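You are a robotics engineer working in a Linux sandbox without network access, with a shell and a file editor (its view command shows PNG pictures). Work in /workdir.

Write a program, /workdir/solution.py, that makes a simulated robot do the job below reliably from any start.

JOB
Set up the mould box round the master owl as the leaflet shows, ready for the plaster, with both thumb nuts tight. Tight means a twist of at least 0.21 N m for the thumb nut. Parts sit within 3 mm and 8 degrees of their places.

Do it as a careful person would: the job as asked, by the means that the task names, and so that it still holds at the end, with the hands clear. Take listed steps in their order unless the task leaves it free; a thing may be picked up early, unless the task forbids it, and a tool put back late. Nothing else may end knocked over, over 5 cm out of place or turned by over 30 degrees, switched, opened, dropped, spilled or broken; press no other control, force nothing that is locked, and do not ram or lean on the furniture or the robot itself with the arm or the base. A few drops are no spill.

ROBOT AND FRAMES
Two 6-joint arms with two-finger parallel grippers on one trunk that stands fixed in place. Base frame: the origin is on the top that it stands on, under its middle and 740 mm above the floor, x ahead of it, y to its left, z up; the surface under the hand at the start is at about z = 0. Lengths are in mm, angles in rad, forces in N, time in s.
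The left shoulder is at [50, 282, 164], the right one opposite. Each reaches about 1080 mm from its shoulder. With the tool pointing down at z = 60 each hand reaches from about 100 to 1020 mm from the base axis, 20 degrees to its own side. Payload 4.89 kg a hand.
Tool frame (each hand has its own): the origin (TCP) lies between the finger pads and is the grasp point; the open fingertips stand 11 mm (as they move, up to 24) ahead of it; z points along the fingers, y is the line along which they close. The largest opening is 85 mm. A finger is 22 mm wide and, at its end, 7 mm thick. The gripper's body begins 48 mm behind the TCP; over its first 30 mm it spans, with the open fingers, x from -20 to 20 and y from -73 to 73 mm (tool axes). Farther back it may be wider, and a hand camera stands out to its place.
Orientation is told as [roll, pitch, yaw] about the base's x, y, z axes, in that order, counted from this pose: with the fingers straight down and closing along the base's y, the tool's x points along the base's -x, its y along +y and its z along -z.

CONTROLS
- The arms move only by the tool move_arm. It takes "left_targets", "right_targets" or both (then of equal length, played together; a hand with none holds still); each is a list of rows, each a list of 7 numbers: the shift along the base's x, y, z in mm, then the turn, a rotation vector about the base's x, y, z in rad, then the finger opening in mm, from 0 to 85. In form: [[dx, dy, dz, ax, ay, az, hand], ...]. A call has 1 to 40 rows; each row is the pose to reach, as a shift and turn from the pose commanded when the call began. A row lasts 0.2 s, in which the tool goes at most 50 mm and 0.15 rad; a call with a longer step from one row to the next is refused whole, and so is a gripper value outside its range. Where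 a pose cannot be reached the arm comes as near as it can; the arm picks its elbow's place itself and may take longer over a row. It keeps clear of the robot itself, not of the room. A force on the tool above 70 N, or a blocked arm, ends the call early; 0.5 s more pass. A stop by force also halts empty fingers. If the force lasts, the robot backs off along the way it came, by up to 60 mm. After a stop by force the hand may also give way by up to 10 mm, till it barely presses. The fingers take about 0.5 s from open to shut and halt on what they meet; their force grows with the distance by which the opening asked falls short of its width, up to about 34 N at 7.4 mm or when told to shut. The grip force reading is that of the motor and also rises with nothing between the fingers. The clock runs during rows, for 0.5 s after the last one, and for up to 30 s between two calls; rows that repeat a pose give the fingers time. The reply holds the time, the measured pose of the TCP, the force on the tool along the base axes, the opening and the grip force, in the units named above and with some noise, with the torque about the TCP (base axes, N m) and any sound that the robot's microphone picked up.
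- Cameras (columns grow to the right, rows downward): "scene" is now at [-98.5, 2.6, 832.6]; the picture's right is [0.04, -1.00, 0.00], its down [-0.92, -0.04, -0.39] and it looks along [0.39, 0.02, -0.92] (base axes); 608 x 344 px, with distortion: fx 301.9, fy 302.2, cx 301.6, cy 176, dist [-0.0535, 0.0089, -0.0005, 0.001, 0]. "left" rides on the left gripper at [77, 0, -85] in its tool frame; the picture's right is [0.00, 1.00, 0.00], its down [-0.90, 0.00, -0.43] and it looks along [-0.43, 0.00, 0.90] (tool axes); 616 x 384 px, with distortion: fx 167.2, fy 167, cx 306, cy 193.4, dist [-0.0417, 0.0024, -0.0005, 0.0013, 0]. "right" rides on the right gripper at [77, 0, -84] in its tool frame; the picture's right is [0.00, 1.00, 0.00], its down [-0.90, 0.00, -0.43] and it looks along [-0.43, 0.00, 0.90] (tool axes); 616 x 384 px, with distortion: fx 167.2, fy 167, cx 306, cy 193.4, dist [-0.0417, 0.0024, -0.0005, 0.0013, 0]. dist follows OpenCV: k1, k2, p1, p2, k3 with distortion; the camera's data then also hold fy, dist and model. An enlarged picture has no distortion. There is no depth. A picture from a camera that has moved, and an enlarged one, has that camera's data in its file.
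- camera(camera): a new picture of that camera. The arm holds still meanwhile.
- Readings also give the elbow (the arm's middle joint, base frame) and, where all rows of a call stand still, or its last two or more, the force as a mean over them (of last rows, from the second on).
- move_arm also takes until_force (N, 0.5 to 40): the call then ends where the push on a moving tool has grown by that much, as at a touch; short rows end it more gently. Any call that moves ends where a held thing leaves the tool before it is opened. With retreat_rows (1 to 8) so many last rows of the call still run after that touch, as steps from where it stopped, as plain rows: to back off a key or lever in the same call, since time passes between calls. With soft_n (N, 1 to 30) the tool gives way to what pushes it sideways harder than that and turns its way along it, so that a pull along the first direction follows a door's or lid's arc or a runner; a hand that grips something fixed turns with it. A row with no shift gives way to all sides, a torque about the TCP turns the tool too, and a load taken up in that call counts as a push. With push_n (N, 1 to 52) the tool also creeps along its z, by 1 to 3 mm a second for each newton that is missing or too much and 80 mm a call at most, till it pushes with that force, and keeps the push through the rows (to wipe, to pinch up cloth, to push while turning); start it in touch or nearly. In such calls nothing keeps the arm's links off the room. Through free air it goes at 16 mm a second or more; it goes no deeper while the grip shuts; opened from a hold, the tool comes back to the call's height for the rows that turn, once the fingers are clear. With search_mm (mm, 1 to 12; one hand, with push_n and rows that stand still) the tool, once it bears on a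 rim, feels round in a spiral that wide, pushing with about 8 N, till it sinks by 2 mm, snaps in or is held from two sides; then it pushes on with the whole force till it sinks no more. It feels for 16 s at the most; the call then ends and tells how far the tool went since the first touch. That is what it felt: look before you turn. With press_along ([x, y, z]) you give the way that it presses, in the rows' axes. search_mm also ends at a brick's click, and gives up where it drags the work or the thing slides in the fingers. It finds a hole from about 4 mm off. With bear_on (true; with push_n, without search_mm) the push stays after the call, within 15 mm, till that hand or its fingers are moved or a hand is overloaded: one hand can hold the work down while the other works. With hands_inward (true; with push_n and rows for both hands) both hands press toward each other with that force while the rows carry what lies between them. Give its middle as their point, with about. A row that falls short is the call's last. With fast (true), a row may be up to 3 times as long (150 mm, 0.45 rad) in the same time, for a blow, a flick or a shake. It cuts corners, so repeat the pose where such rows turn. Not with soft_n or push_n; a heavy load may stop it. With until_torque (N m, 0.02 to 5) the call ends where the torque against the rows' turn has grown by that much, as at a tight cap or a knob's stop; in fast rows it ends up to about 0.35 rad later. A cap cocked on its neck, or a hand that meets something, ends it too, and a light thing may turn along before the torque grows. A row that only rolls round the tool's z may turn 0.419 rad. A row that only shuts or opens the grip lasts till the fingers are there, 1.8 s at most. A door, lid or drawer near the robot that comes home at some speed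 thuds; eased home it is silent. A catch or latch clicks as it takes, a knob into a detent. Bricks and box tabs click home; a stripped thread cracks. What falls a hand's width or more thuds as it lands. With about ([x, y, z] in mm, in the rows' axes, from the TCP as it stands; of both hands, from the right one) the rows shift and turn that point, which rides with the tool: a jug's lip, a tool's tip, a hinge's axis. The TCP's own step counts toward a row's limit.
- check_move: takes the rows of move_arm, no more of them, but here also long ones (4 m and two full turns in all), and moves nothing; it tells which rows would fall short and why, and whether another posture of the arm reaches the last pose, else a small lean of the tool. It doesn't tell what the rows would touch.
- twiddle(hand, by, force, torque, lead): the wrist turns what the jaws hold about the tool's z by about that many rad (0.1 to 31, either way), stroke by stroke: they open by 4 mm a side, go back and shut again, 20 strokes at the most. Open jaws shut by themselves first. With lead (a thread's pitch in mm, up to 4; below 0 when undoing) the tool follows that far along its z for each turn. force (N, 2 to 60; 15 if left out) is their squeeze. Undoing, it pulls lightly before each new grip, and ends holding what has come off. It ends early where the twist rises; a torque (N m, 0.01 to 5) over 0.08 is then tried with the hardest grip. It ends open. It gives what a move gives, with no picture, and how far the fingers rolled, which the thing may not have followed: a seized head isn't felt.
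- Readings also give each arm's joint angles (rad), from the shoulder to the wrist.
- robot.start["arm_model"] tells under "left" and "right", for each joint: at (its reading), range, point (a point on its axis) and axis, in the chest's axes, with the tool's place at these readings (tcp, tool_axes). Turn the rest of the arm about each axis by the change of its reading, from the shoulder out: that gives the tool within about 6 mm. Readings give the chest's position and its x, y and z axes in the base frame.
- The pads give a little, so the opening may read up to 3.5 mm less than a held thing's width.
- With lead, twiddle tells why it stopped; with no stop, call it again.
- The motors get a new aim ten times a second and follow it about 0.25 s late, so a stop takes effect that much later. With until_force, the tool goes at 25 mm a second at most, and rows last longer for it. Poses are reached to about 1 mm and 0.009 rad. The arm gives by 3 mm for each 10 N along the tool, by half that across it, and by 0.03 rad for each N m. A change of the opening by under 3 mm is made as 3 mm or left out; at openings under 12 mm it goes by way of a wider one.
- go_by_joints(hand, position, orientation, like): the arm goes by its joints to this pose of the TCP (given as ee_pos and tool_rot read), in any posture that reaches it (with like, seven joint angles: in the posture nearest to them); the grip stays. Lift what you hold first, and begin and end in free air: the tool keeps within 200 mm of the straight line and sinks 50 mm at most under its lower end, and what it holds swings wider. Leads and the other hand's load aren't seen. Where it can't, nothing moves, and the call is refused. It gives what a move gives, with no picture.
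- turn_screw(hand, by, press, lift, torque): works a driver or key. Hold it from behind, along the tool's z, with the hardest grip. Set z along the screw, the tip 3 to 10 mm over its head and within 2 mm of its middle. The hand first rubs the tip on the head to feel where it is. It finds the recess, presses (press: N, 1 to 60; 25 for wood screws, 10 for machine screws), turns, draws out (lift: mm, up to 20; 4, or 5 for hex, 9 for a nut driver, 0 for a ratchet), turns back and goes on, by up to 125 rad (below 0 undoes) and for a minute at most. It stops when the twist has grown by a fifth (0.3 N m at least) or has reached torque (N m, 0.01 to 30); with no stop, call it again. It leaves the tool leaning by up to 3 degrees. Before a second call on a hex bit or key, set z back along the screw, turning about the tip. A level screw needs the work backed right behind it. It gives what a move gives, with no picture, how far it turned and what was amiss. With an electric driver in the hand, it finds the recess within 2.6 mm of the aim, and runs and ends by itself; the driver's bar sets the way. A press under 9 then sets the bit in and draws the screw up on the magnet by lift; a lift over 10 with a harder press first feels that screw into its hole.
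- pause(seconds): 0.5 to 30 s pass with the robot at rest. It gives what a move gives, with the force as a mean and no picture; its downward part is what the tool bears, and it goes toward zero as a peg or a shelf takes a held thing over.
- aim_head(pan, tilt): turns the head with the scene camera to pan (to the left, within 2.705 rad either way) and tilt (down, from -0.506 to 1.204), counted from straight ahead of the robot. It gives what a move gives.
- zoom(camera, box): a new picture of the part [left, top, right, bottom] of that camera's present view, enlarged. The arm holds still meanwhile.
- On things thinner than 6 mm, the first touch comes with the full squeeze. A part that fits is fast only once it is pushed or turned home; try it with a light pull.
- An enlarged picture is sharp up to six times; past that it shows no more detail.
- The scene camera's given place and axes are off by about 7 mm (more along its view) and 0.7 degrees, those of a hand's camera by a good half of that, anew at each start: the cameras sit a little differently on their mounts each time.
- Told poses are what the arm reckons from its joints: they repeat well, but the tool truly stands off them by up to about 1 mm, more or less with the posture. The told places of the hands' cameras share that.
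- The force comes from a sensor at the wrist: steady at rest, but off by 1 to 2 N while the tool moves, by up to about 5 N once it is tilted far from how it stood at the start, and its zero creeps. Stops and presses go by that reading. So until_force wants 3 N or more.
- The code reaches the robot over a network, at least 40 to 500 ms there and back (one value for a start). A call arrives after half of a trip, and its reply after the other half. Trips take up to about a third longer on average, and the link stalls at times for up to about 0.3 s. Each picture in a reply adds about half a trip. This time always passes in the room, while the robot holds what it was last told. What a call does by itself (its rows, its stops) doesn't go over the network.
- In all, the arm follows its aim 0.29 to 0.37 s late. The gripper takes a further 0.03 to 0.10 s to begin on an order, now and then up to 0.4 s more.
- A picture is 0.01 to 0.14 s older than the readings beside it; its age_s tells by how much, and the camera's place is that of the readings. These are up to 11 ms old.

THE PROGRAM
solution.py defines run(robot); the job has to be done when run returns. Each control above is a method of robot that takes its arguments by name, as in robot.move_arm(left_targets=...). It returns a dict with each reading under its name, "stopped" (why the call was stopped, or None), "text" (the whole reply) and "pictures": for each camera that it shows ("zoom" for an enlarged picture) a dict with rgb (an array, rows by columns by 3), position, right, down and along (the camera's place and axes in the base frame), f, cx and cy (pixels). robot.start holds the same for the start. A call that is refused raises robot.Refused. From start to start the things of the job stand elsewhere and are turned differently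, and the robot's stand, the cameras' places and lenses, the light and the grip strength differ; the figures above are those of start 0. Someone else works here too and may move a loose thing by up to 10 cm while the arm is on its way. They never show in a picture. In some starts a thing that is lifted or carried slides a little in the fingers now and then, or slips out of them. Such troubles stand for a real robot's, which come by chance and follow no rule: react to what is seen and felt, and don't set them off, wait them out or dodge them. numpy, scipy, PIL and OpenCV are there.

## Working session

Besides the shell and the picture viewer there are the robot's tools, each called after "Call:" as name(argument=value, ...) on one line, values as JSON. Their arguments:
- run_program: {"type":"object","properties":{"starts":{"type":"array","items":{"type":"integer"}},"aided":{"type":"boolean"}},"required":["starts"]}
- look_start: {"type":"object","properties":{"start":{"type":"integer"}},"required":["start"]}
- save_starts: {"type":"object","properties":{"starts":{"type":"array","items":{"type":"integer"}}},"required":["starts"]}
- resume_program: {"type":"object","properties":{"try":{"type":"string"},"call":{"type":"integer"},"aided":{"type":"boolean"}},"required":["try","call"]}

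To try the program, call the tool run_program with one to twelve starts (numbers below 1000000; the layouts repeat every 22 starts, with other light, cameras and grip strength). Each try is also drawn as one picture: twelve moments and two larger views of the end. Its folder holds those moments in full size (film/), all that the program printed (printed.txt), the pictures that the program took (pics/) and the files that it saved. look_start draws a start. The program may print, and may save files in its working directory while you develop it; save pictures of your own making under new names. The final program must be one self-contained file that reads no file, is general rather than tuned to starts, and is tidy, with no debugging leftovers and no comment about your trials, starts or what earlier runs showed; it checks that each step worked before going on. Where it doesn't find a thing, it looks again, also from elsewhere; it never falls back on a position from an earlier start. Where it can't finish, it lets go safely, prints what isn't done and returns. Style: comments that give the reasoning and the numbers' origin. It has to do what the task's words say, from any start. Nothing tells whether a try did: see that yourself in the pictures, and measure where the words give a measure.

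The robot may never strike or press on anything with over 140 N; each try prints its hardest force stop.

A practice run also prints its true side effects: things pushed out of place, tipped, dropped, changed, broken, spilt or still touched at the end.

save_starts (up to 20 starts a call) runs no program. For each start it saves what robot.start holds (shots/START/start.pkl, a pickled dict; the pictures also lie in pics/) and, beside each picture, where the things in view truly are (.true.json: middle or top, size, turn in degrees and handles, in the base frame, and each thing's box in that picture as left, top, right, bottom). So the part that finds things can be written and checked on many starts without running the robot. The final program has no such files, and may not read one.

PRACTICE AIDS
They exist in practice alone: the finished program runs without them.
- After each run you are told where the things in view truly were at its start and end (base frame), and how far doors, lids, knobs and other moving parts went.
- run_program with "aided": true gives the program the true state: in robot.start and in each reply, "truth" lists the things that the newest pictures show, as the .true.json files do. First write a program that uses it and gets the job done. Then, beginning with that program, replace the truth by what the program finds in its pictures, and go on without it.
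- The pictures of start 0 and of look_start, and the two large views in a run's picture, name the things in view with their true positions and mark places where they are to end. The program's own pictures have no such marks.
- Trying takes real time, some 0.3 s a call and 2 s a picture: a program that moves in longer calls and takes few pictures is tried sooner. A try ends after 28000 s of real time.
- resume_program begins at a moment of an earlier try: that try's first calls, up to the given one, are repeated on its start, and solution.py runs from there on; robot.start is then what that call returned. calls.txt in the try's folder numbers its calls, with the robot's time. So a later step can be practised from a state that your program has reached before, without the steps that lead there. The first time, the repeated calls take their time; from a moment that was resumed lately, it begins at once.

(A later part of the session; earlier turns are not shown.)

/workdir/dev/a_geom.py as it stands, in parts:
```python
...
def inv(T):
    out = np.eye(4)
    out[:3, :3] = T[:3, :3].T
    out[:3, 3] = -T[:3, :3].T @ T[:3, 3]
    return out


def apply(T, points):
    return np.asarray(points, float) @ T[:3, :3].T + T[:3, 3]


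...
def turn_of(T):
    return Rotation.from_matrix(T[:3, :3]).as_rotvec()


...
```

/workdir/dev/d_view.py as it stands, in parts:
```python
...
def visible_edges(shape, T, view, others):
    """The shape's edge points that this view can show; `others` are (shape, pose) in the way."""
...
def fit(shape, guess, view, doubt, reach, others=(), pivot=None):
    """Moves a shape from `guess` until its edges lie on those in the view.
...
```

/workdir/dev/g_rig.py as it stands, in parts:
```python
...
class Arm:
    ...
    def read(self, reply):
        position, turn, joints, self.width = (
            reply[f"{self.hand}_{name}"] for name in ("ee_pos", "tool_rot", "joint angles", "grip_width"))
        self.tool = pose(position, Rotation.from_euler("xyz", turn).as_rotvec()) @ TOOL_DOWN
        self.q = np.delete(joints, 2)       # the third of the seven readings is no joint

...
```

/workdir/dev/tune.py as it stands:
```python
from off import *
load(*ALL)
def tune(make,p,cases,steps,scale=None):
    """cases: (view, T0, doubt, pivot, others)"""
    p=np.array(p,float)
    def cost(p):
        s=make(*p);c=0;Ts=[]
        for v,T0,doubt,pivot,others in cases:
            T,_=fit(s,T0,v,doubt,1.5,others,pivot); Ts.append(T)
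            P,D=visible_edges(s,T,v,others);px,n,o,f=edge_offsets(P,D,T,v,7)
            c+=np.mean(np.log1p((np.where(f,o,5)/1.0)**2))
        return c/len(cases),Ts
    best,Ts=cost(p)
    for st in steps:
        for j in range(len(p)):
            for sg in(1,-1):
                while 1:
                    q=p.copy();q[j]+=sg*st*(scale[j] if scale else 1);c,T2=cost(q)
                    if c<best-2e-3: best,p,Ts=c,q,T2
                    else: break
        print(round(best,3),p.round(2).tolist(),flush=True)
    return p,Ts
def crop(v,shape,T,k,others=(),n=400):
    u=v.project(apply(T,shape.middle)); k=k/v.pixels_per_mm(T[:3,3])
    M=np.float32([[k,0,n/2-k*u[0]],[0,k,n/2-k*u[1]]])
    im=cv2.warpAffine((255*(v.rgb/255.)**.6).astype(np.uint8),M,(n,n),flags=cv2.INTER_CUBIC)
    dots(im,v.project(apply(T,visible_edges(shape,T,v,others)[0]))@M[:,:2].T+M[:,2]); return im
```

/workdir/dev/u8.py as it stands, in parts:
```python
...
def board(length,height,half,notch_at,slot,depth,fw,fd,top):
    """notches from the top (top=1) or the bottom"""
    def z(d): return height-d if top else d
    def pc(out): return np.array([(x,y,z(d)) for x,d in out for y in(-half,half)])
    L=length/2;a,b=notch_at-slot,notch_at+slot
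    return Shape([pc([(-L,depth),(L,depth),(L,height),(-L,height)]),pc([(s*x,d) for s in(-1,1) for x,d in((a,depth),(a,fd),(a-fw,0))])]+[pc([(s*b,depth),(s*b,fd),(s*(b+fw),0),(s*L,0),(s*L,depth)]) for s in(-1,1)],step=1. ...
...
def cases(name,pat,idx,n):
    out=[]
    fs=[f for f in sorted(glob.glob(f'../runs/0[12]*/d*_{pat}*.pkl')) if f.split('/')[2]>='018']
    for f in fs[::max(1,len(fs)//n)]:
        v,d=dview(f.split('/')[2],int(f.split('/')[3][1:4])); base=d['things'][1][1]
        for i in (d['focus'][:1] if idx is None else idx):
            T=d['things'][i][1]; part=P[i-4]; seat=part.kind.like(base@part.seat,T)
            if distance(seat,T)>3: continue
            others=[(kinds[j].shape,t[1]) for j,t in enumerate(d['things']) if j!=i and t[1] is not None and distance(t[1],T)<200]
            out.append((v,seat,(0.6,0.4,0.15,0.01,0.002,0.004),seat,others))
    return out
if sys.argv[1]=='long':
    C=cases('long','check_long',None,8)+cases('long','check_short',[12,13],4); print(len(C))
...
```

```bash
cd /workdir/dev; python - <<'EOF'
s=open('u8.py').read()
s=s.replace("            out.append((v,seat,(0.6","            if len(visible_edges(part.kind.shape,seat,v,others)[0])<40: continue\n            out.append((v,seat,(0.6")
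s=s[:s.index("if sys.argv[1]=='long'")]+'''
name=sys.argv[1]; top=name=='long'
if len(sys.argv)==2:
    C=cases('short','check_short',None,8)+cases('short','check_claw',[14,15],4); print(len(C))
    p,Ts=tune(lambda *p:board(*p,0),[140,62,4,50,4.35,31,1.5,2],C,(.4,.15),[2,1,.5,1,1,2,1,2]); S=board(*p,0)
else:
  C=cases(name,'check_'+name,None,30)
  for p in eval(sys.argv[2]):
    S=board(*p,top); out=[]
    for v,seat,_,_,o in C:
        T,e=fit(S,seat,v,(1.5,1.5,1.0,.03,.03,.03),2.5,o,seat); s=np.sign(apply(inv(seat),v.eye)[0]); D=inv(seat)@T
        out.append((s*D[0,3],D[2,3],s*turn_of(D)[1]*1000,e))
    print(p,len(C),'x,z,pitch,e',np.mean(out,0),np.std(out,0))
'''
open('u8.py','w').write(s)
EOF
(python u8.py long '[(190,70,4,74,4.35,31,.01,.01),(190,70,4,74,4.35,31,1.5,2),(190,70.4,4.08,74,4.35,31,1.5,2),(190,70,4.1,74,4.35,31,1.5,2),(190,70.4,4.08,74,4.35,31,2,3),(190,70.4,4.08,74,4.35,31,1,1.5)]' & python u8.py short > /tmp/s.txt; wait; cat /tmp/s.txt)
```

```text
(190, 70, 4, 74, 4.35, 31, 0.01, 0.01) 14 x,z,pitch,e [ 0.71  0.37 -9.79  0.97] [0.52 0.66 6.4  0.01]
(190, 70, 4, 74, 4.35, 31, 1.5, 2) 14 x,z,pitch,e [ 0.51  0.52 -5.28  0.99] [0.31 0.21 2.7  0.01]
(190, 70.4, 4.08, 74, 4.35, 31, 1.5, 2) 14 x,z,pitch,e [ 0.37 -0.04 -3.21  0.99] [0.34 0.17 2.56 0.01]
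(190, 70, 4.1, 74, 4.35, 31, 1.5, 2) 14 x,z,pitch,e [ 0.26  0.2  -1.42  0.99] [0.35 0.18 2.24 0.01]
(190, 70.4, 4.08, 74, 4.35, 31, 2, 3) 14 x,z,pitch,e [ 0.36  0.11 -2.6   0.97] [0.35 0.26 5.52 0.01]
(190, 70.4, 4.08, 74, 4.35, 31, 1, 1.5) 14 x,z,pitch,e [ 0.49  0.01 -5.39  0.98] [0.39 0.22 4.43 0.01]
14
0.121 [140.0, 61.6, 4.0, 50.0, 4.35, 31.0, 1.5, 2.0]
0.093 [140.0, 61.6, 4.08, 50.0, 4.35, 31.0, 1.5, 2.0]
```

```bash
cd /workdir/dev; ls; wc -l *.py; cat build.sh; cat c_shapes.py
```

```text
a_geom.py
b_arm.py
build.sh
c_shapes.py
cov.py
d_view.py
e1.py
e2.py
e3.py
e4.py
e5.py
e6.py
e_find.py
ed.py
f_parts.py
g_rig.py
h_look.py
i_job.py
lay_0.pkl
lay_1.pkl
lay_10.pkl
lay_11.pkl
lay_2.pkl
lay_3.pkl
lay_4.pkl
lay_5.pkl
lay_6.pkl
lay_7.pkl
lay_8.pkl
lay_9.pkl
lg.sh
m1.py
m2.py
m3.py
m4.py
m5.py
m6.py
map.py
meas.py
mklay.py
mont.py
off.py
p_base.pkl
p_base2.pkl
res.sh
s1.py
s2.py
s3.py
sh.py
slides.py
t1.py
t2.py
t3.py
t4.py
t5.py
t6.py
t7.py
t8.py
t9.py
tl.py
top.py
tune.py
u1.py
u2.py
u3.py
u4.py
u5.py
u6.py
u7.py
u8.py
xlib.py
z_debug.py
   124 a_geom.py
   167 b_arm.py
   193 c_shapes.py
    11 cov.py
   156 d_view.py
    17 e1.py
    39 e2.py
    46 e3.py
    41 e4.py
    12 e5.py
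    27 e6.py
   121 e_find.py
     9 ed.py
    95 f_parts.py
   335 g_rig.py
   302 h_look.py
   340 i_job.py
    15 m1.py
    26 m2.py
    17 m3.py
    48 m4.py
    12 m5.py
    34 m6.py
    15 map.py
    69 meas.py
    23 mklay.py
     9 mont.py
    28 off.py
    26 s1.py
    32 s2.py
    27 s3.py
    10 sh.py
     9 slides.py
    23 t1.py
    11 t2.py
    10 t3.py
    13 t4.py
    12 t5.py
    11 t6.py
    13 t7.py
    24 t8.py
    37 t9.py
    22 tl.py
    13 top.py
    27 tune.py
    14 u1.py
    19 u2.py
    28 u3.py
    24 u4.py
    24 u5.py
    12 u6.py
    13 u7.py
    34 u8.py
    56 xlib.py
   122 z_debug.py
  2997 total
#!/bin/bash
cd /workdir/dev; cat a_geom.py b_arm.py c_shapes.py d_view.py e_find.py f_parts.py g_rig.py h_look.py i_job.py "$@" > ../solution.py; python -c "
import runpy,time;t=time.time();runpy.run_path('../solution.py');print('built',round(time.time()-t,1),'s')"; wc -l ../solution.py

# ----------------------------------------------------------------------------
# Shapes: unions of convex pieces, plus lines that lie in their faces.
# ----------------------------------------------------------------------------

def ring(x, y, z, a, b=None, start=0.0, end=2 * PI, n=25):
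    t = np.linspace(start, end, n)
    return np.c_[x + a * np.cos(t), y + (b or a) * np.sin(t), np.full(n, z)]


def lathe(profile, x=0.0):
    """A convex turned piece from (radius, height) pairs."""
    return np.vstack([ring(x, 0, z, r, n=33)[:-1] for r, z in profile])


def prism(outline, z0, z1):
    return np.array([(x, y, z) for x, y in outline for z in (z0, z1)], float)


def brick(x, y, z):
    return corners(*box(x, y, z))


def egg(middle, radii, bluntness=2.0, roll=0.0):
    """An ellipsoid round the x axis; a bluntness over 2 makes its flanks straighter."""
    t = np.linspace(-PI / 2, PI / 2, 15)
    along = np.sign(t) * np.abs(np.sin(t)) ** (2 / bluntness)
    across = np.abs(np.cos(t)) ** (2 / bluntness)
    round_x = np.linspace(0, 2 * PI, 24, endpoint=False)
    points = np.array([(a, r * np.cos(w), r * np.sin(w)) for a, r in zip(along, across) for w in round_x])
    return apply(pose(middle, (roll, 0, 0)), np.unique(points.round(5), axis=0) * radii)


class Shape:
    """Holds points along all edges that a picture may show, `step` mm apart.
    A line is (points, normal of the face that it lies in)."""

    def __init__(self, pieces, lines=(), step=1.5, rounded=False):
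        hulls = [ConvexHull(piece) for piece in pieces]
        self.pieces = [hull.points[hull.vertices] for hull in hulls]
        self.planes = [np.unique(hull.equations.round(5), axis=0) for hull in hulls]
        self.cloud = np.vstack(self.pieces)
        self.middle = (self.cloud.min(0) + self.cloud.max(0)) / 2
        self.radius = np.linalg.norm(self.cloud - self.middle, axis=1).max()
        self.boxes = [self._box_round(piece) for piece in self.pieces]
        samples = [self._hull_edges(hull, i, step) for i, hull in enumerate(hulls)]
        for points, normal in lines:
            normals = np.tile(normal, (len(points) - 1, 1))
            samples.append(self._along(points[:-1], points[1:], normals, normals, step))
        self.points, self.ways, self.left, self.right = np.split(np.vstack(samples), 4, axis=1)
        # Facets under 25 degrees apart stand for a round face, which shows only its outline.
        bend = (self.left * self.right).sum(1)
        self.sharp = ((bend < np.cos(np.radians(25))) | (bend > 1 - 1e-9)) & (not rounded)

    @staticmethod
    def _box_round(piece):
        low, high = piece.min(0), piece.max(0)
        radii = np.linalg.norm((piece - (low + high) / 2)[:, :2], axis=1)
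        return box(*zip(low, high), round_=radii.max() < 0.51 * (high - low)[:2].min())

    @staticmethod
    def _along(a, b, left, right, step):
        count = np.maximum(np.round(np.linalg.norm(b - a, axis=1) / step), 1).astype(int)
        edge = np.repeat(np.arange(len(a)), count)
        share = np.concatenate([(np.arange(n) + 0.5) / n for n in count])[:, None]
        return np.hstack([a[edge] + share * (b - a)[edge], unit(b - a)[edge], left[edge], right[edge]])

    def _hull_edges(self, hull, index, step):
        face, k = np.nonzero(hull.neighbors > np.arange(len(hull.simplices))[:, None])
        left, right = hull.equations[face, :3], hull.equations[hull.neighbors[face, k], :3]
        a, b = (hull.points[hull.simplices[face, (k + i) % 3]] for i in (1, 2))
        bent = (left * right).sum(1) < 1 - 1e-5
        samples = self._along(a[bent], b[bent], left[bent], right[bent], step)
        for i, planes in enumerate(self.planes):       # seams between pieces do not show
            if i != index:
                samples = samples[(samples[:, :3] @ planes[:, :3].T + planes[:, 3]).max(1) > 0.05]
        return samples

    def gap(self, balls):
        """The least distance of balls (x, y, z, radius) from the shape's faces."""
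        return min(((balls[:, :3] @ planes[:, :3].T + planes[:, 3]).max(1) - balls[:, 3]).min()
                   for planes in self.planes)

    def hides(self, points, eye, grow):
        """Which points lie behind this shape grown by so many mm; all in the shape's frame."""
        hidden = np.zeros(len(points), bool)
        for planes in self.planes:
            start = points @ planes[:, :3].T + planes[:, 3] - grow
            fall = start - (planes[:, :3] @ eye + planes[:, 3] - grow)
            cross = start / np.where(np.abs(fall) < 1e-9, 1e-9, fall)
            enter = np.where(fall >= 0, cross, 0).max(1)
            leave = np.where(fall < 0, cross, 1).min(1)
            hidden |= np.maximum(enter, 0) < np.minimum(leave, 1)
        return hidden

    def edges_seen_from(self, eye):
        sight = unit(eye - self.points)
        left, right = (sight * self.left).sum(1), (sight * self.right).sum(1)
        outline = (left > 0) != (right > 0)
        seen = np.nonzero(outline | (self.sharp & (np.minimum(left, right) > 0.05)))[0]
        seen = seen[~self.hides(self.points[seen], eye, -0.2)]
        return self.points[seen], self.ways[seen]


# All sizes below were measured in enlarged hand-camera pictures of the parts.
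# A part's origin lies under its middle, with x along its length.

PLATE_TOP, GROOVE_FLOOR, BOX_TOP, SCREW_TOP = 22.0, 14.0, 84.0, 113.6
CLAY_HEIGHT = 16.0
POST_X, GROOVE_Y, NOTCH_X = 98.0, 50.0, 74.0
SLOT = 4.35                     # half the width of the grooves and notches; boards are 8 thick
STUD_HOLES = ((-54.0, 33.0), (50.0, 33.0))
CLAW_HOLE_X = 9.0


def base_shape():
    """The painted owl's head points to -x, which tells the base's two ends apart."""
    pieces = [brick((-120, 120), (-78, 78), (2, PLATE_TOP))]
    lines = [ring(-38.5, 0, PLATE_TOP, 16.2, 18.15, 0.7, 2 * PI - 0.7)]
    for s in (-1, 1):
        pieces += [lathe([(9, PLATE_TOP), (9, BOX_TOP)], s * POST_X),
                   lathe([(4, BOX_TOP), (4, SCREW_TOP - 1), (3, SCREW_TOP)], s * POST_X)]
        groove = np.array([(1, 1), (-1, 1), (-1, -1), (1, -1), (1, 1)]) * (95.5, SLOT) + (0, s * GROOVE_Y)
        lines += [np.c_[groove, np.full(5, PLATE_TOP)],
                  ring(-1.4, 0, PLATE_TOP, 28.05, 20.55, s * 0.7, s * 2.5, 13),
                  ring(26, s * 12.55, PLATE_TOP, 5, 10.25, -s * 1.2, s * 2.8, 13)]
    return Shape(pieces, [(line, UP) for line in lines], step=3.0)


def clay_shape(side):
    """The half that lies at +y (side 1) or -y. Its origin is that of the whole bed.
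    The outline is cut into convex slices where its inner edge turns inward."""
    inner = [[(-69, 0.3), (-55.3, 0.3), (-51.8, 13)], [(-51.8, 13), (-44, 19.2)], [(-44, 19.2), (-27, 20), (-13, 21.6)],
             [(-13, 21.6), (12.2, 22.6), (18.2, 25.6)], [(18.2, 25.6), (30.4, 25.6)],
             [(30.4, 25.6), (30.9, 8.9), (69, 16)]]
    flip = np.array([1, side, 1])
    pieces = [prism(edge + [(edge[-1][0], 45.1), (edge[0][0], 45.1)], 0, CLAY_HEIGHT) * flip for edge in inner]
    lines = [(ring(x, y, CLAY_HEIGHT, 4.8) * flip, UP) for x, y in STUD_HOLES]
    lines += [(ring(x, 34, z, 3.4) * flip, way) for x in (-25, 20) for z, way in ((CLAY_HEIGHT, UP), (0, -UP))]
    return Shape(pieces, lines, step=2.0)


def board_shape(length, height, notch_at, notch_z):
    """A board with two notches that span the heights notch_z."""
    rest = (0, notch_z[0]) if notch_z[0] else (notch_z[1], height)
    spans = [(-length / 2, -notch_at - SLOT), (-notch_at + SLOT, notch_at - SLOT), (notch_at + SLOT, length / 2)]
    return Shape([brick((-length / 2, length / 2), (-4, 4), rest)]
                 + [brick(span, (-4, 4), notch_z) for span in spans], step=2.0)


def owl_shape():
    """It lies on its back: head at -x, body, beak and two feet."""
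    return Shape([egg((-26.1, 0, 14.8), (14.8, 17.2, 16)), egg((11, 0, 15.7), (24, 20.2, 16.2), 2.35),
                  egg((-20, 0, 29.5), (3, 8, 9))]
                 + [egg((37.3, s * 12.7, 24), (4.75, 5.5, 11), roll=-s * 0.68) for s in (-1, 1)],
                 step=3.0, rounded=True)


def plug_shape():
    return Shape([prism([(-18.3, -8), (18.3, -14.8), (18.3, 14.8), (-18.3, 8)], 0, 26)])


def stud_shape():
    return Shape([lathe([(3.3, 0), (4.4, 1.9), (4.4, 10.2)]),
                  lathe([(7.4, 10.2), (7.2, 18.8), (5.5, 22.8)])], step=1.0)


def claw_shape():
    """A bar on two feet; the toe that hooks over the short board is at -x."""
    return Shape([brick((-26.9, 26.9), (-11.9, 11.9), (6, 17))]
                 + [brick((s * 20.1, s * 26.9), (-11.9, 11.9), (0, 6)) for s in (-1, 1)],
                 [(ring(CLAW_HOLE_X, 0, 17, 4.8), UP), (ring(CLAW_HOLE_X, 0, 6, 4.8), -UP)])


def nut_shape():
    """A chamfered knob with twelve lobes, on a boss. Every other lobe belongs to one convex piece."""
    turns = np.arange(12)[:, None] * PI / 6 + np.linspace(0, PI / 6, 7)
    lobes = (14.5 - 0.5 * np.cos(12 * turns))[..., None] * np.dstack([np.cos(turns), np.sin(turns)])
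    halves = [np.vstack(lobes[i::2]) for i in (0, 1)]
    return Shape([lathe([(9, 0), (9, 5.3)])]
                 + [np.vstack([prism(half, 6.4, 16.3), prism(0.94 * half, 5.3, 17.4)]) for half in halves],
                 [(ring(0, 0, 17.4, 4.3, n=49), UP), (ring(0, 0, 0, 4.3, n=49), -UP)])


def leaflet_shape():
    """A panel on a prop, leaning back by 31 degrees; its origin is the middle of its foot."""
    shape = Shape([np.array([(x, y, z) for x in (-210, 210) for y, z in ((0, 3), (160, 265), (193, 3))])], step=5.0)
    shape.boxes = moved(pose(turn=(-np.radians(31), 0, 0)), [box((-210, 210), (0, 160), (0, 310))])
    return shape


def joined(*placed, step):
    return Shape([apply(T, piece) for shape, T in placed for piece in shape.pieces], step=step)
```

```bash
cd /workdir/dev; cat u8.py; cat f_parts.py
```

```text
from tune import *
def board(length,height,half,notch_at,slot,depth,fw,fd,top):
    """notches from the top (top=1) or the bottom"""
    def z(d): return height-d if top else d
    def pc(out): return np.array([(x,y,z(d)) for x,d in out for y in(-half,half)])
    L=length/2;a,b=notch_at-slot,notch_at+slot
    return Shape([pc([(-L,depth),(L,depth),(L,height),(-L,height)]),pc([(s*x,d) for s in(-1,1) for x,d in((a,depth),(a,fd),(a-fw,0))])]+[pc([(s*b,depth),(s*b,fd),(s*(b+fw),0),(s*L,0),(s*L,depth)]) for s in(-1,1)],step=1.0)
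P=parts_in_order(); KS={k.name:k for k in (OWL,PLUG,STUD,LONG_BOARD,SHORT_BOARD,CLAW,NUT,BASE,BLOCK,RACK,LEAFLET)}
kinds=[LEAFLET,BASE,RACK,BLOCK]+[p.kind for p in P]
def cases(name,pat,idx,n):
    out=[]
    fs=[f for f in sorted(glob.glob(f'../runs/0[12]*/d*_{pat}*.pkl')) if f.split('/')[2]>='018']
    for f in fs[::max(1,len(fs)//n)]:
        v,d=dview(f.split('/')[2],int(f.split('/')[3][1:4])); base=d['things'][1][1]
        for i in (d['focus'][:1] if idx is None else idx):
            T=d['things'][i][1]; part=P[i-4]; seat=part.kind.like(base@part.seat,T)
            if distance(seat,T)>3: continue
            others=[(kinds[j].shape,t[1]) for j,t in enumerate(d['things']) if j!=i and t[1] is not None and distance(t[1],T)<200]
            if len(visible_edges(part.kind.shape,seat,v,others)[0])<40: continue
            out.append((v,seat,(0.6,0.4,0.15,0.01,0.002,0.004),seat,others))
    return out

name=sys.argv[1]; top=name=='long'
if len(sys.argv)==2:
    C=cases('short','check_short',None,8)+cases('short','check_claw',[14,15],4); print(len(C))
    p,Ts=tune(lambda *p:board(*p,0),[140,62,4,50,4.35,31,1.5,2],C,(.4,.15),[2,1,.5,1,1,2,1,2]); S=board(*p,0)
else:
  C=cases(name,'check_'+name,None,30)
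  for p in eval(sys.argv[2]):
    S=board(*p,top); out=[]
    for v,seat,_,_,o in C:
        T,e=fit(S,seat,v,(1.5,1.5,1.0,.03,.03,.03),2.5,o,seat); s=np.sign(apply(inv(seat),v.eye)[0]); D=inv(seat)@T
        out.append((s*D[0,3],D[2,3],s*turn_of(D)[1]*1000,e))
    print(p,len(C),'x,z,pitch,e',np.mean(out,0),np.std(out,0))

# ----------------------------------------------------------------------------
# The things of the job, how each is held, and where the leaflet puts it.
# ----------------------------------------------------------------------------

class Kind:
    """period: the turn after which the thing looks the same.
    mark: the part of the shape that has its colour, if not all.
    in_view: the share of it that can be seen against the table.
    grips: (x, y, height of the fingertips, width, turn); at turn 0 the fingers close along y.
    lean: how far the hand may lean when it seats the thing.
    entry: how far above its seat the thing first meets what guides it.
    drop: how far above its seat it has to be let go."""

    def __init__(self, name, shape, colour=None, period=2 * PI, turns=None, mark=None, in_view=1.0,
                 grips=(), lean=0.0, entry=0.0, drop=0.0):
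        self.name, self.shape, self.colour, self.period = name, shape, colour, period
        self.turns, self.mark, self.in_view = turns or (0, period), mark or shape, in_view
        self.grips, self.lean, self.entry, self.drop = grips, lean, entry, drop
        self.rests = [np.eye(4)]
        self.alike = [flat(0, 0, yaw) for yaw in np.arange(0, 2 * PI - 1e-6, period)]
        _, spread = np.unique(np.round(shape.points / 20), axis=0, return_index=True)
        self.balls = np.c_[shape.points[spread], np.full(len(spread), 3.0)]

    def like(self, T, other):
        """Of the poses that look the same as T, the one nearest to `other`."""
        yaw = yaw_of(inv(T) @ other)
        return T @ flat(0, 0, yaw if self.period == ROUND else self.period * np.round(yaw / self.period))


ROUND = PI / 6                  # a turned part is tried in twelve turns
PITCH = 1.25                    # the screws are M8
CLAYS = [Kind("clay half", clay_shape(side), "clay", lean=0.55, entry=14,
              grips=[(0, side * 33.6, 3, 23, 0), (-27, side * 32.6, 3, 25, 0), (49.7, side * 12.5, 3, 38.4, PI / 2)])
         for side in (1, -1)]
# The fingertips have to stay above the clay, so the owl falls the last few millimetres.
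OWL = Kind("owl", owl_shape(), "white", lean=0.0, entry=16, drop=6.5, grips=[(9, 0, 10, 39.2, 0)])
PLUG = Kind("plug", plug_shape(), "yellow", lean=0.0, entry=16,
            grips=[(-4, 0, 17.5, 25.4, 0), (0, 0, 17.5, 36.6, PI / 2)])
STUD = Kind("stud", stud_shape(), "green", ROUND, entry=10.2, grips=[(0, 0, 11.7, 14.8, 0)])
LONG_BOARD = Kind("long board", board_shape(190, 70, NOTCH_X, (39, 70)), "white", PI, lean=0.55, entry=24,
                  grips=[(x, 0, 48, 8, 0) for x in (0, 35)])
# Gripped in its middle, a short board would put a finger too near the post.
SHORT_BOARD = Kind("short board", board_shape(140, 62, GROOVE_Y, (0, 31)), "blue", PI, lean=0.55, entry=62,
                   grips=[(x, 0, 40, 8, 0) for x in (26,)])
CLAW = Kind("claw", claw_shape(), "red", lean=0.27, entry=SCREW_TOP - BOX_TOP + 6,
            grips=[(3, 0, 7.5, 24, 0), (0, 0, 7.5, 54, PI / 2)])
# A nut slides down its screw until the thread takes it, six turns above the claw.
NUT = Kind("thumb nut", nut_shape(), "black", ROUND, entry=SCREW_TOP - 95, drop=6 * PITCH,
           grips=[(0, 0, 6.5, 29.1, 0)])

BASE = Kind("base", base_shape(), "grey")
BLOCK = Kind("stud block", Shape([brick((-85, 85), (-18, 18), (0, 16))], step=3.0), "wood", PI)
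RACK = Kind("rack", Shape([brick((-35, 35), (-90, 90), (0, 18))], step=3.0), "wood", PI)
RACK_SLOTS = [flat(0, y, 0, 6) for y in (69, 23, -23, -69)]     # the long boards, then the short ones
# The leaflet faces the robot, and only its lower part is seen against the table.
LEAFLET = Kind("leaflet", leaflet_shape(), "not table", turns=(-2.4, -0.7), in_view=0.7, mark=Shape(
    [np.array([(x, y, z) for x in (-210, 210) for y, z in ((0, 3), (114, 190), (5, 3))])], step=9.0))


class Thing:
    """T is its pose, or None while that is not known; seat is where it belongs on the base.
    A board in the rack and a part in its seat ride on that `host`, at the pose `berth`."""

    def __init__(self, kind, seat=None):
        self.kind, self.seat = kind, seat
        self.T = self.last_place = self.host = self.berth = None

    @property
    def done(self):
        return self.host is not None and self.host.kind is BASE


def loaded(host, riders):
    """The kind of thing that the base or the rack makes with what rides on it.
    The white boards are too like the table, so the rack is found by the blue ones."""
    shape = joined((host.kind.shape, np.eye(4)), *((part.kind.shape, part.berth) for part in riders), step=3.0)
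    blue = [(part.kind.shape, part.berth) for part in riders if part.kind is SHORT_BOARD]
    if host.kind is RACK and blue:
        return Kind("rack", shape, "blue", mark=joined(*blue, step=6.0))
    return Kind(host.kind.name, shape, "not table")


def parts_in_order():
    """The parts in the order of the leaflet's steps, with their seats as its top view shows."""
    # The clay halves are aimed 0.15 mm outward, within their pins' play, so as to pass each other.
    seats = [(kind, flat(0, 0.15 * side, 0, PLATE_TOP)) for kind, side in zip(CLAYS, (1, -1))]
    seats += [(OWL, flat(-12, 0, 0, PLATE_TOP)), (PLUG, flat(50.3, 0, 0, PLATE_TOP))]
    seats += [(STUD, flat(x, side * y, 0, PLATE_TOP + CLAY_HEIGHT - STUD.entry))
              for side in (1, -1) for x, y in STUD_HOLES]
    seats += [(LONG_BOARD, flat(0, y, 0, GROOVE_FLOOR)) for y in (GROOVE_Y, -GROOVE_Y)]
    seats += [(SHORT_BOARD, flat(x, 0, PI / 2, PLATE_TOP)) for x in (NOTCH_X, -NOTCH_X)]
    seats += [(CLAW, flat(0, 0, yaw) @ flat(POST_X - CLAW_HOLE_X, 0, 0, BOX_TOP - 6)) for yaw in (0, PI)]
    seats += [(NUT, flat(x, 0, 0, BOX_TOP + 11)) for x in (POST_X, -POST_X)]
    return [Thing(kind, seat) for kind, seat in seats]
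```

```bash
cd /workdir/dev; cat g_rig.py
```

```text
# ----------------------------------------------------------------------------
# The robot: readings, pictures and moves that keep clear of all that is known.
# ----------------------------------------------------------------------------

class Trouble(Exception):
    """A step did not work out; it may be tried again."""


# The robot stops by itself short of its own links, taking the hand as open whatever it holds.
# These balls and margins were fitted to what check_move allows.
GUARD = np.array([(0, 41, -6, 4), (0, -41, -6, 4), (0, 62, -66, 20), (0, -62, -66, 20),
                  (0, 0, -63, 35), (0, 0, -124, 52), (73, 0, -106, 14)], float)
LINK_MARGIN, LINK_MARGINS = 42.0, dict(foot=36.0, column=30.0, shoulder=15.0)
MAST_MARGIN, MAST_FOOT_MARGIN = 36.0, 20.0      # of the arm, and of the hand
ROOM_MARGIN = 12.0              # to walls, leaflet and mast, whose places are known to some 5 mm
TRAVEL_MARGIN = 20.0            # to things, on the way, where rows cut corners
TRAVEL_HEIGHT = 50.0            # over the owl, the tallest thing that may lie about unnoticed
PAD_GIVE = 4.5                  # the opening is told to read up to 3.5 mm under a held thing's width
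ROWS = 22                       # to a call: they turn by less than half a turn, where rotation vectors jump
LEVERS = np.array([700, 700, 600, 350, 300, 100])       # mm that the hand moves for each rad of a joint


def guarded(links_, less=0.0):
    return [(name, a, b, radius + LINK_MARGINS.get(name, LINK_MARGIN) - less) for name, a, b, radius in links_]


def whole_arm(hand, q):
    """The links' capsules and, as very short ones, the hand's guard."""
    balls = carried(tool_poses(hand, q), GUARD).transpose(1, 0, 2)
    return capsules(hand, q) + [("hand", ball[:, :3], ball[:, :3] + 1e-3, ball[0, 3]) for ball in balls]


class Arm:
    def __init__(self, hand, start):
        self.hand = hand
        self.read(start)
        self.opening, self.held, self.grip, self.gripped = 85.0, None, None, 0.0
        self.lens = start["pictures"][hand]
        self.camera = inv(self.tool) @ camera_pose(self.lens)
        self.mount = np.eye(4)      # the camera's true pose, counted from the told one

    def read(self, reply):
        position, turn, joints, self.width = (
            reply[f"{self.hand}_{name}"] for name in ("ee_pos", "tool_rot", "joint angles", "grip_width"))
        self.tool = pose(position, Rotation.from_euler("xyz", turn).as_rotvec()) @ TOOL_DOWN
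        self.q = np.delete(joints, 2)       # the third of the seven readings is no joint

    def balls(self, opening=None):
        """The hand with what it holds."""
        balls = hand_balls(self.opening if opening is None else opening)
        if self.held:
            balls = np.vstack([balls, carried(self.grip[None], self.held.kind.balls)[0]])
        return balls


class Rig:
    def __init__(self, robot):
        self.robot = robot
        self.arms = {hand: Arm(hand, robot.start) for hand in SIDE}
        self.scene_lens, self.scene_error = robot.start["pictures"]["scene"], np.eye(4)
        self.things, self.walls = [], []
        self.mishaps = []       # (arm, tool pose) at which something went wrong
        self.random = np.random.default_rng(0)

    def other(self, arm):
        return self.arms["left" if arm.hand == "right" else "right"]

    def call(self, control, **arguments):
        try:
            reply = getattr(self.robot, control)(**arguments)
        except self.robot.Refused as refusal:
            raise Trouble(f"{control} was refused: {refusal}") from None
        for arm in self.arms.values():
            if arm.hand + "_ee_pos" in reply:
                arm.read(reply)
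            if arm.held:
                arm.held.T = arm.tool @ arm.grip
                if arm.width < arm.gripped - PAD_GIVE:
                    part, arm.held = arm.held, None
                    self.lose(part)
                    raise Trouble(f"the {part.kind.name} slipped out of the hand")
        return reply

    # What is known of the things.

    def riders(self, host):
        return [thing for thing in self.things if thing.host is host]

    def place(self, thing, T):
        thing.T = T
        for rider in self.riders(thing):
            rider.T = None if T is None else T @ rider.berth

    def lose(self, thing):
        thing.last_place, thing.host = thing.T[:3, 3] * (1, 1, 0), None
        self.place(thing, None)

    def placed(self, but=None):
        """The things whose place is known and that are in no hand."""
        held = [arm.held for arm in self.arms.values()]
        return [thing for thing in self.things if thing.T is not None and thing is not but and thing not in held]

    # Pictures.

    def block_robot(self, view, slack):
        joints, openings = ({hand: getattr(arm, name) for hand, arm in self.arms.items()} for name in ("q", "width"))
        view.blocked = view.outline(robot_pieces(joints, openings, view.eye, slack)) | (view.rgb.max(2) == 0)
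        return view

    def zoom(self, camera, lens, T, points, tiles=1):
        """Enlarged pictures that together show these points from the camera pose T."""
        c = apply(inv(T), points)
        ideal = np.clip(c[:, :2] / np.maximum(c[:, 2:], 10), -2.2, 2.2)
        square = (ideal ** 2).sum(1, keepdims=True)
        pixels = ideal * (1 + lens["dist"][0] * square + lens["dist"][1] * square ** 2) * lens["f"]
        size, least = np.array(lens["rgb"].shape[1::-1]), np.array([64, 40])
        pixels = np.clip(pixels + (lens["cx"], lens["cy"]), 0, size)
        span = np.maximum(np.ptp(pixels, axis=0), least)
        low = np.clip((pixels.min(0) + pixels.max(0) - span) / 2, 0, size - span)
        boxes = [np.r_[np.floor(low + span * tile / tiles), np.ceil(low + span * np.add(tile, 1) / tiles)]
                 for tile in itertools.product(range(tiles), repeat=2)]
        return [self.call("zoom", camera=camera, box=np.minimum(b, np.r_[size, size]).astype(int).tolist())
                ["pictures"]["zoom"] for b in boxes]

    def hand_view(self, arm, points):
        """An enlarged picture of those of the points that the gripper does not hide."""
        camera = arm.tool @ arm.camera @ arm.mount
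        whole = self.block_robot(View(arm.lens["rgb"], camera, arm.lens["f"], (arm.lens["cx"], arm.lens["cy"])), 0.004)
        shown = whole.at(~whole.blocked, points)
        picture, = self.zoom(arm.hand, arm.lens, camera, points[shown] if shown.any() else points)
        view = View(picture["rgb"], camera_pose(picture) @ arm.mount, picture["f"], (picture["cx"], picture["cy"]))
        return self.block_robot(view, 0.004)

    def scene_view(self, points):
        """Three by three enlarged pictures, put together: about one pixel to the millimetre.
        They all look the same way and differ only in scale and centre."""
        tiles = self.zoom("scene", self.scene_lens, camera_pose(self.scene_lens), points, tiles=3)
        f = np.median([tile["f"] for tile in tiles])
        lows = [-np.array([tile["cx"], tile["cy"]]) * f / tile["f"] for tile in tiles]
        highs = [low + np.array(tile["rgb"].shape[1::-1]) * f / tile["f"] for low, tile in zip(lows, tiles)]
        corner = np.min(lows, 0)
        width, height = (np.max(highs, 0) - corner).astype(int)
        rgb = np.zeros((height, width, 3), np.uint8)
        for low, tile in zip(lows, tiles):
            cv2.warpAffine(tile["rgb"], np.c_[np.eye(2) * f / tile["f"], low - corner], (width, height), rgb,
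                           cv2.INTER_LINEAR, cv2.BORDER_TRANSPARENT)
        return self.block_robot(View(rgb, self.scene_error @ camera_pose(tiles[0]), f, -corner), 0.014)

    # Clearances: how many mm are left beyond the margin, for each row of joint angles.

    def obstacles(self, but=None):
        """What has to be passed with a wide berth, and what the fingers may come close to."""
        room, things = self.walls + MAST, []
        for thing in self.placed(but):
            (room if thing.kind is LEAFLET else things).extend(moved(thing.T, thing.kind.shape.boxes))
        return Boxes(room), Boxes(things)

    @staticmethod
    def clearance(hand, q, balls, obstacles):
        """Columns: the arm to the room and to itself; the hand to things; the hand's height."""
        room, things = obstacles
        parts = capsules(hand, q)
        tools = tool_poses(hand, q)
        links_, held, guard = link_balls(parts[2:]), carried(tools, balls), carried(tools, GUARD)
        own = np.minimum.reduce([link_gap(np.hstack([guard, link_balls(parts[7:])]), guarded(parts[:4])),
                                 Boxes(MAST).gap(link_balls(parts[3:6])) - MAST_MARGIN,
                                 Boxes(MAST[:1]).gap(guard) - MAST_FOOT_MARGIN])
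        wide = np.minimum.reduce([room.gap(links_), things.gap(links_), room.gap(held), link_gap(held, parts[:6]),
                                  (links_[..., 2] - links_[..., 3]).min(1)])
        return np.c_[np.minimum(own, wide - ROOM_MARGIN), things.gap(held),
                     (held[..., 2] - held[..., 3]).min(1)]

    def apart(self, arm, q, balls, other_q):
        """The clearance to the other arm when that stands at other_q."""
        other = self.other(arm)
        mine, its = whole_arm(arm.hand, q), whole_arm(other.hand, other_q)
        my_hand = carried(tool_poses(arm.hand, q), balls)
        its_hand = carried(tool_poses(other.hand, other_q), other.balls())
        # Of two links' margins, the smaller one counts.
        return np.minimum.reduce([link_gap(link_balls(guarded(mine[2:], LINK_MARGIN)), guarded(its)),
                                  link_gap(my_hand, its) - ROOM_MARGIN, link_gap(its_hand, mine) - ROOM_MARGIN])

    # Ways from one posture to another.

    def route(self, arm, goal, opening, wary):
        """Joint angles to pass through: straight, else over the top, else by a random search.
        The margins to the room and the robot are widened by `wary`."""
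        obstacles, balls, other_q = self.obstacles(), arm.balls(opening), self.other(arm).q
        ends = np.array([arm.q, goal])

        def spare(q):
            return (np.c_[self.clearance(arm.hand, q, balls, obstacles), self.apart(arm, q, balls, other_q)]
                    - (wary, TRAVEL_MARGIN, TRAVEL_HEIGHT, wary))

        # An end may lie within the margins; the way then has to leave them steadily or straight up.
        at_ends = np.minimum(spare(ends), 0) - 0.5
        if at_ends[1, [0, 3]].min() + wary < -ROOM_MARGIN:
            raise Trouble("there is no room for the arm at its goal")

        def free(a, b, steadily=0.1):
            q = np.linspace(a, b, int(np.abs((b - a) * LEVERS).max() / 12) + 2)
            gone = np.abs((q[:, None] - ends) * LEVERS).max(2)
            allowed = np.minimum((at_ends + steadily * gone[..., None]).min(1), 0)
            return all((spare(q[i::4]) >= allowed[i::4]).all() for i in (2, 0, 1, 3) if i < len(q))

        if free(*ends):
            return list(ends)
        tools = tool_poses(arm.hand, ends)
        for height in (160, 220, 300, 400):
            over = joints_for(arm.hand, [shifted(T, UP * max(height - T[2, 3], 0)) for T in tools])
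            way = [ends[0], *over, ends[1]]
            if not np.isnan(over).any() and all(map(free, way, way[1:], (0, 0.1, 0))):
                return way
        return self.random_route(ends, free)

    def random_route(self, ends, free):
        """Grows a tree of free steps from each end until they meet (RRT-Connect), then cuts it short."""
        trees = [[[end]] for end in ends]       # each branch is held as its whole way from the root

        def grow(tree, aim):
            way = min(tree, key=lambda way: np.linalg.norm((aim - way[-1]) * LEVERS))
            step = way[-1] + (aim - way[-1]) * min(1, 150 / max(np.linalg.norm((aim - way[-1]) * LEVERS), 1e-9))
            if free(way[-1], step):
                tree.append(way + [step])
                return tree[-1]
            return None

        for i in range(600):
            aim = self.random.normal(ends[self.random.integers(2)], (0.5, 0.4, 0.4, 0.4, 0.15, 0.8))
            mine = grow(trees[i % 2], np.clip(aim, JOINT_LOW, JOINT_HIGH))
            while mine and (theirs := grow(trees[1 - i % 2], mine[-1])):
                if np.allclose(theirs[-1], mine[-1]):
                    rest = (mine + theirs[::-1])[::-1 if i % 2 else 1]
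                    way = rest[:1]
                    while len(rest) > 1:
                        rest = rest[next((j for j in range(len(rest) - 1, 1, -1) if free(rest[0], rest[j])), 1):]
                        way.append(rest[0])
                    return way
        raise Trouble("no free way was found")

    # Moves.

    @staticmethod
    def rows(arm, start, poses):
        targets = [[*(T[:3, 3] - start[:3, 3]), *turn_of(T @ inv(start)), arm.opening] for T in poses]
        return {arm.hand + "_targets": np.round(targets, 5).tolist()}

    def follow(self, arm, poses, opening=None, **options):
        """Takes the tool through poses that are at most a row apart; returns the last reply.
        The rows count from the measured pose, which takes up the arm's own small error."""
        arm.opening = arm.opening if opening is None else opening
        start = arm.tool
        while poses:
            stretch, poses = poses[:ROWS], poses[ROWS:]
            reply = self.call("move_arm", **self.rows(arm, start, stretch), **options)
            if reply["stopped"]:
                break
            start = stretch[-1]
        return reply

    def line(self, arm, goal, step=40.0, **options):
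        rows = int(max(distance(arm.tool, goal) / step, angle(arm.tool, goal) / 0.13)) + 1
        return self.follow(arm, [blend(arm.tool, goal, i / rows) for i in range(1, rows + 1)] + [goal], **options)

    def arrive(self, arm, goal, reply):
        if reply["stopped"] or distance(arm.tool, goal) > 6 or angle(arm.tool, goal) > 0.04:
            raise Trouble(f"the {arm.hand} arm did not get there: {reply['stopped']}")

    def move(self, arm, goal, **options):
        """A straight move through free air."""
        self.arrive(arm, goal, self.line(arm, goal, **options))

    def travel(self, arm, goal, opening=None, then=()):
        """Goes round all obstacles to these joint angles. The robot has to agree to each stretch,
        and to the poses `then` after the last, since it strays from a way that it cannot follow."""
        for wary in (0, 20):
            way, poses = self.route(arm, goal, max(arm.width, opening or 0), wary), []
            for a, b in zip(way, way[1:]):
                fine = tool_poses(arm.hand, np.linspace(a, b, 11))
                rows = 10 * max(max(distance(A, B) / 45, angle(A, B) / 0.135) for A, B in zip(fine, fine[1:]))
                rows = int(max(rows, np.abs(b - a).max() / 0.2)) + 1
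                # Each corner is repeated, so that the arm, which lags, does not cut it.
                poses += [*tool_poses(arm.hand, np.linspace(a, b, rows + 1)[1:]), fine[-1]]
            while self.allowed(arm, (poses + list(then))[:ROWS]):
                stretch, poses = poses[:ROWS], poses[ROWS:]
                self.arrive(arm, stretch[-1], self.follow(arm, stretch, opening))
                if not poses:
                    return
        raise Trouble(f"the {arm.hand} arm would come too near the robot itself")

    def allowed(self, arm, poses):
        return "would meet" not in self.call("check_move", **self.rows(arm, arm.tool, poses))["text"]

    def set_fingers(self, arm, opening):
        return self.follow(arm, [arm.tool], opening)

    def withdraw(self):
        """Lifts each hand that is down among the things."""
        for arm in self.arms.values():
            if arm.tool[2, 3] < BOX_TOP + 60:
                self.line(arm, shifted(arm.tool, 50 * (UP if arm.held else -arm.tool[:3, 2])), until_force=15)

    def parking(self, arm):
        """Postures for an idle arm, the handiest first: raised, with the tool down and swung
        outward or inward; then with the arm bolt upright, which clears the table round its foot."""
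        folded = [(pan, -0.1, 1.6, 1.5, PI / 2, 0) for pan in (-0.45, -0.2, -0.05, 0.1, -0.9, -1.4, 0.4, 0.8)]
        upright = [(pan, -0.15, 0.5, 0.35, PI / 2, 0) for pan in (0, -0.6, 0.6, -1.2, 1.2, -1.8, 1.8, -2.3, -2.8)]
        q = np.array(folded + upright)
        spare = self.clearance(arm.hand, q, arm.balls(), self.obstacles())
        return q[(spare > (8, TRAVEL_MARGIN, TRAVEL_HEIGHT)).all(1)]

    def park(self, arm, *clear_of):
        """Parks an arm clear of the other one, as that stands now and in the postures `clear_of`."""
        parks = self.parking(arm)
        for other_q in (self.other(arm).q, *clear_of):
            parks = parks[self.apart(arm, parks, arm.balls(), other_q) > 0] if len(parks) else parks
        for q in parks[:1]:
            self.reach(arm, q)

    def park_both(self):
        """An arm may have to wait for the other before it can take its handiest park."""
        for hand in (*SIDE, *SIDE):
            self.park(self.arms[hand])

    def reach(self, arm, q):
        if np.abs(q - arm.q).max() > 0.03:
            self.travel(arm, q)

    def go(self, arm, q, park, opening=None, then=()):
        """Sends the other arm to `park` and this one to q; if this one is in the way, it yields first."""
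        if self.apart(arm, arm.q[None], arm.balls(), park)[0] < 0:
            self.park(arm, park)
        self.reach(self.other(arm), park)
        self.travel(arm, q, opening, then)
```

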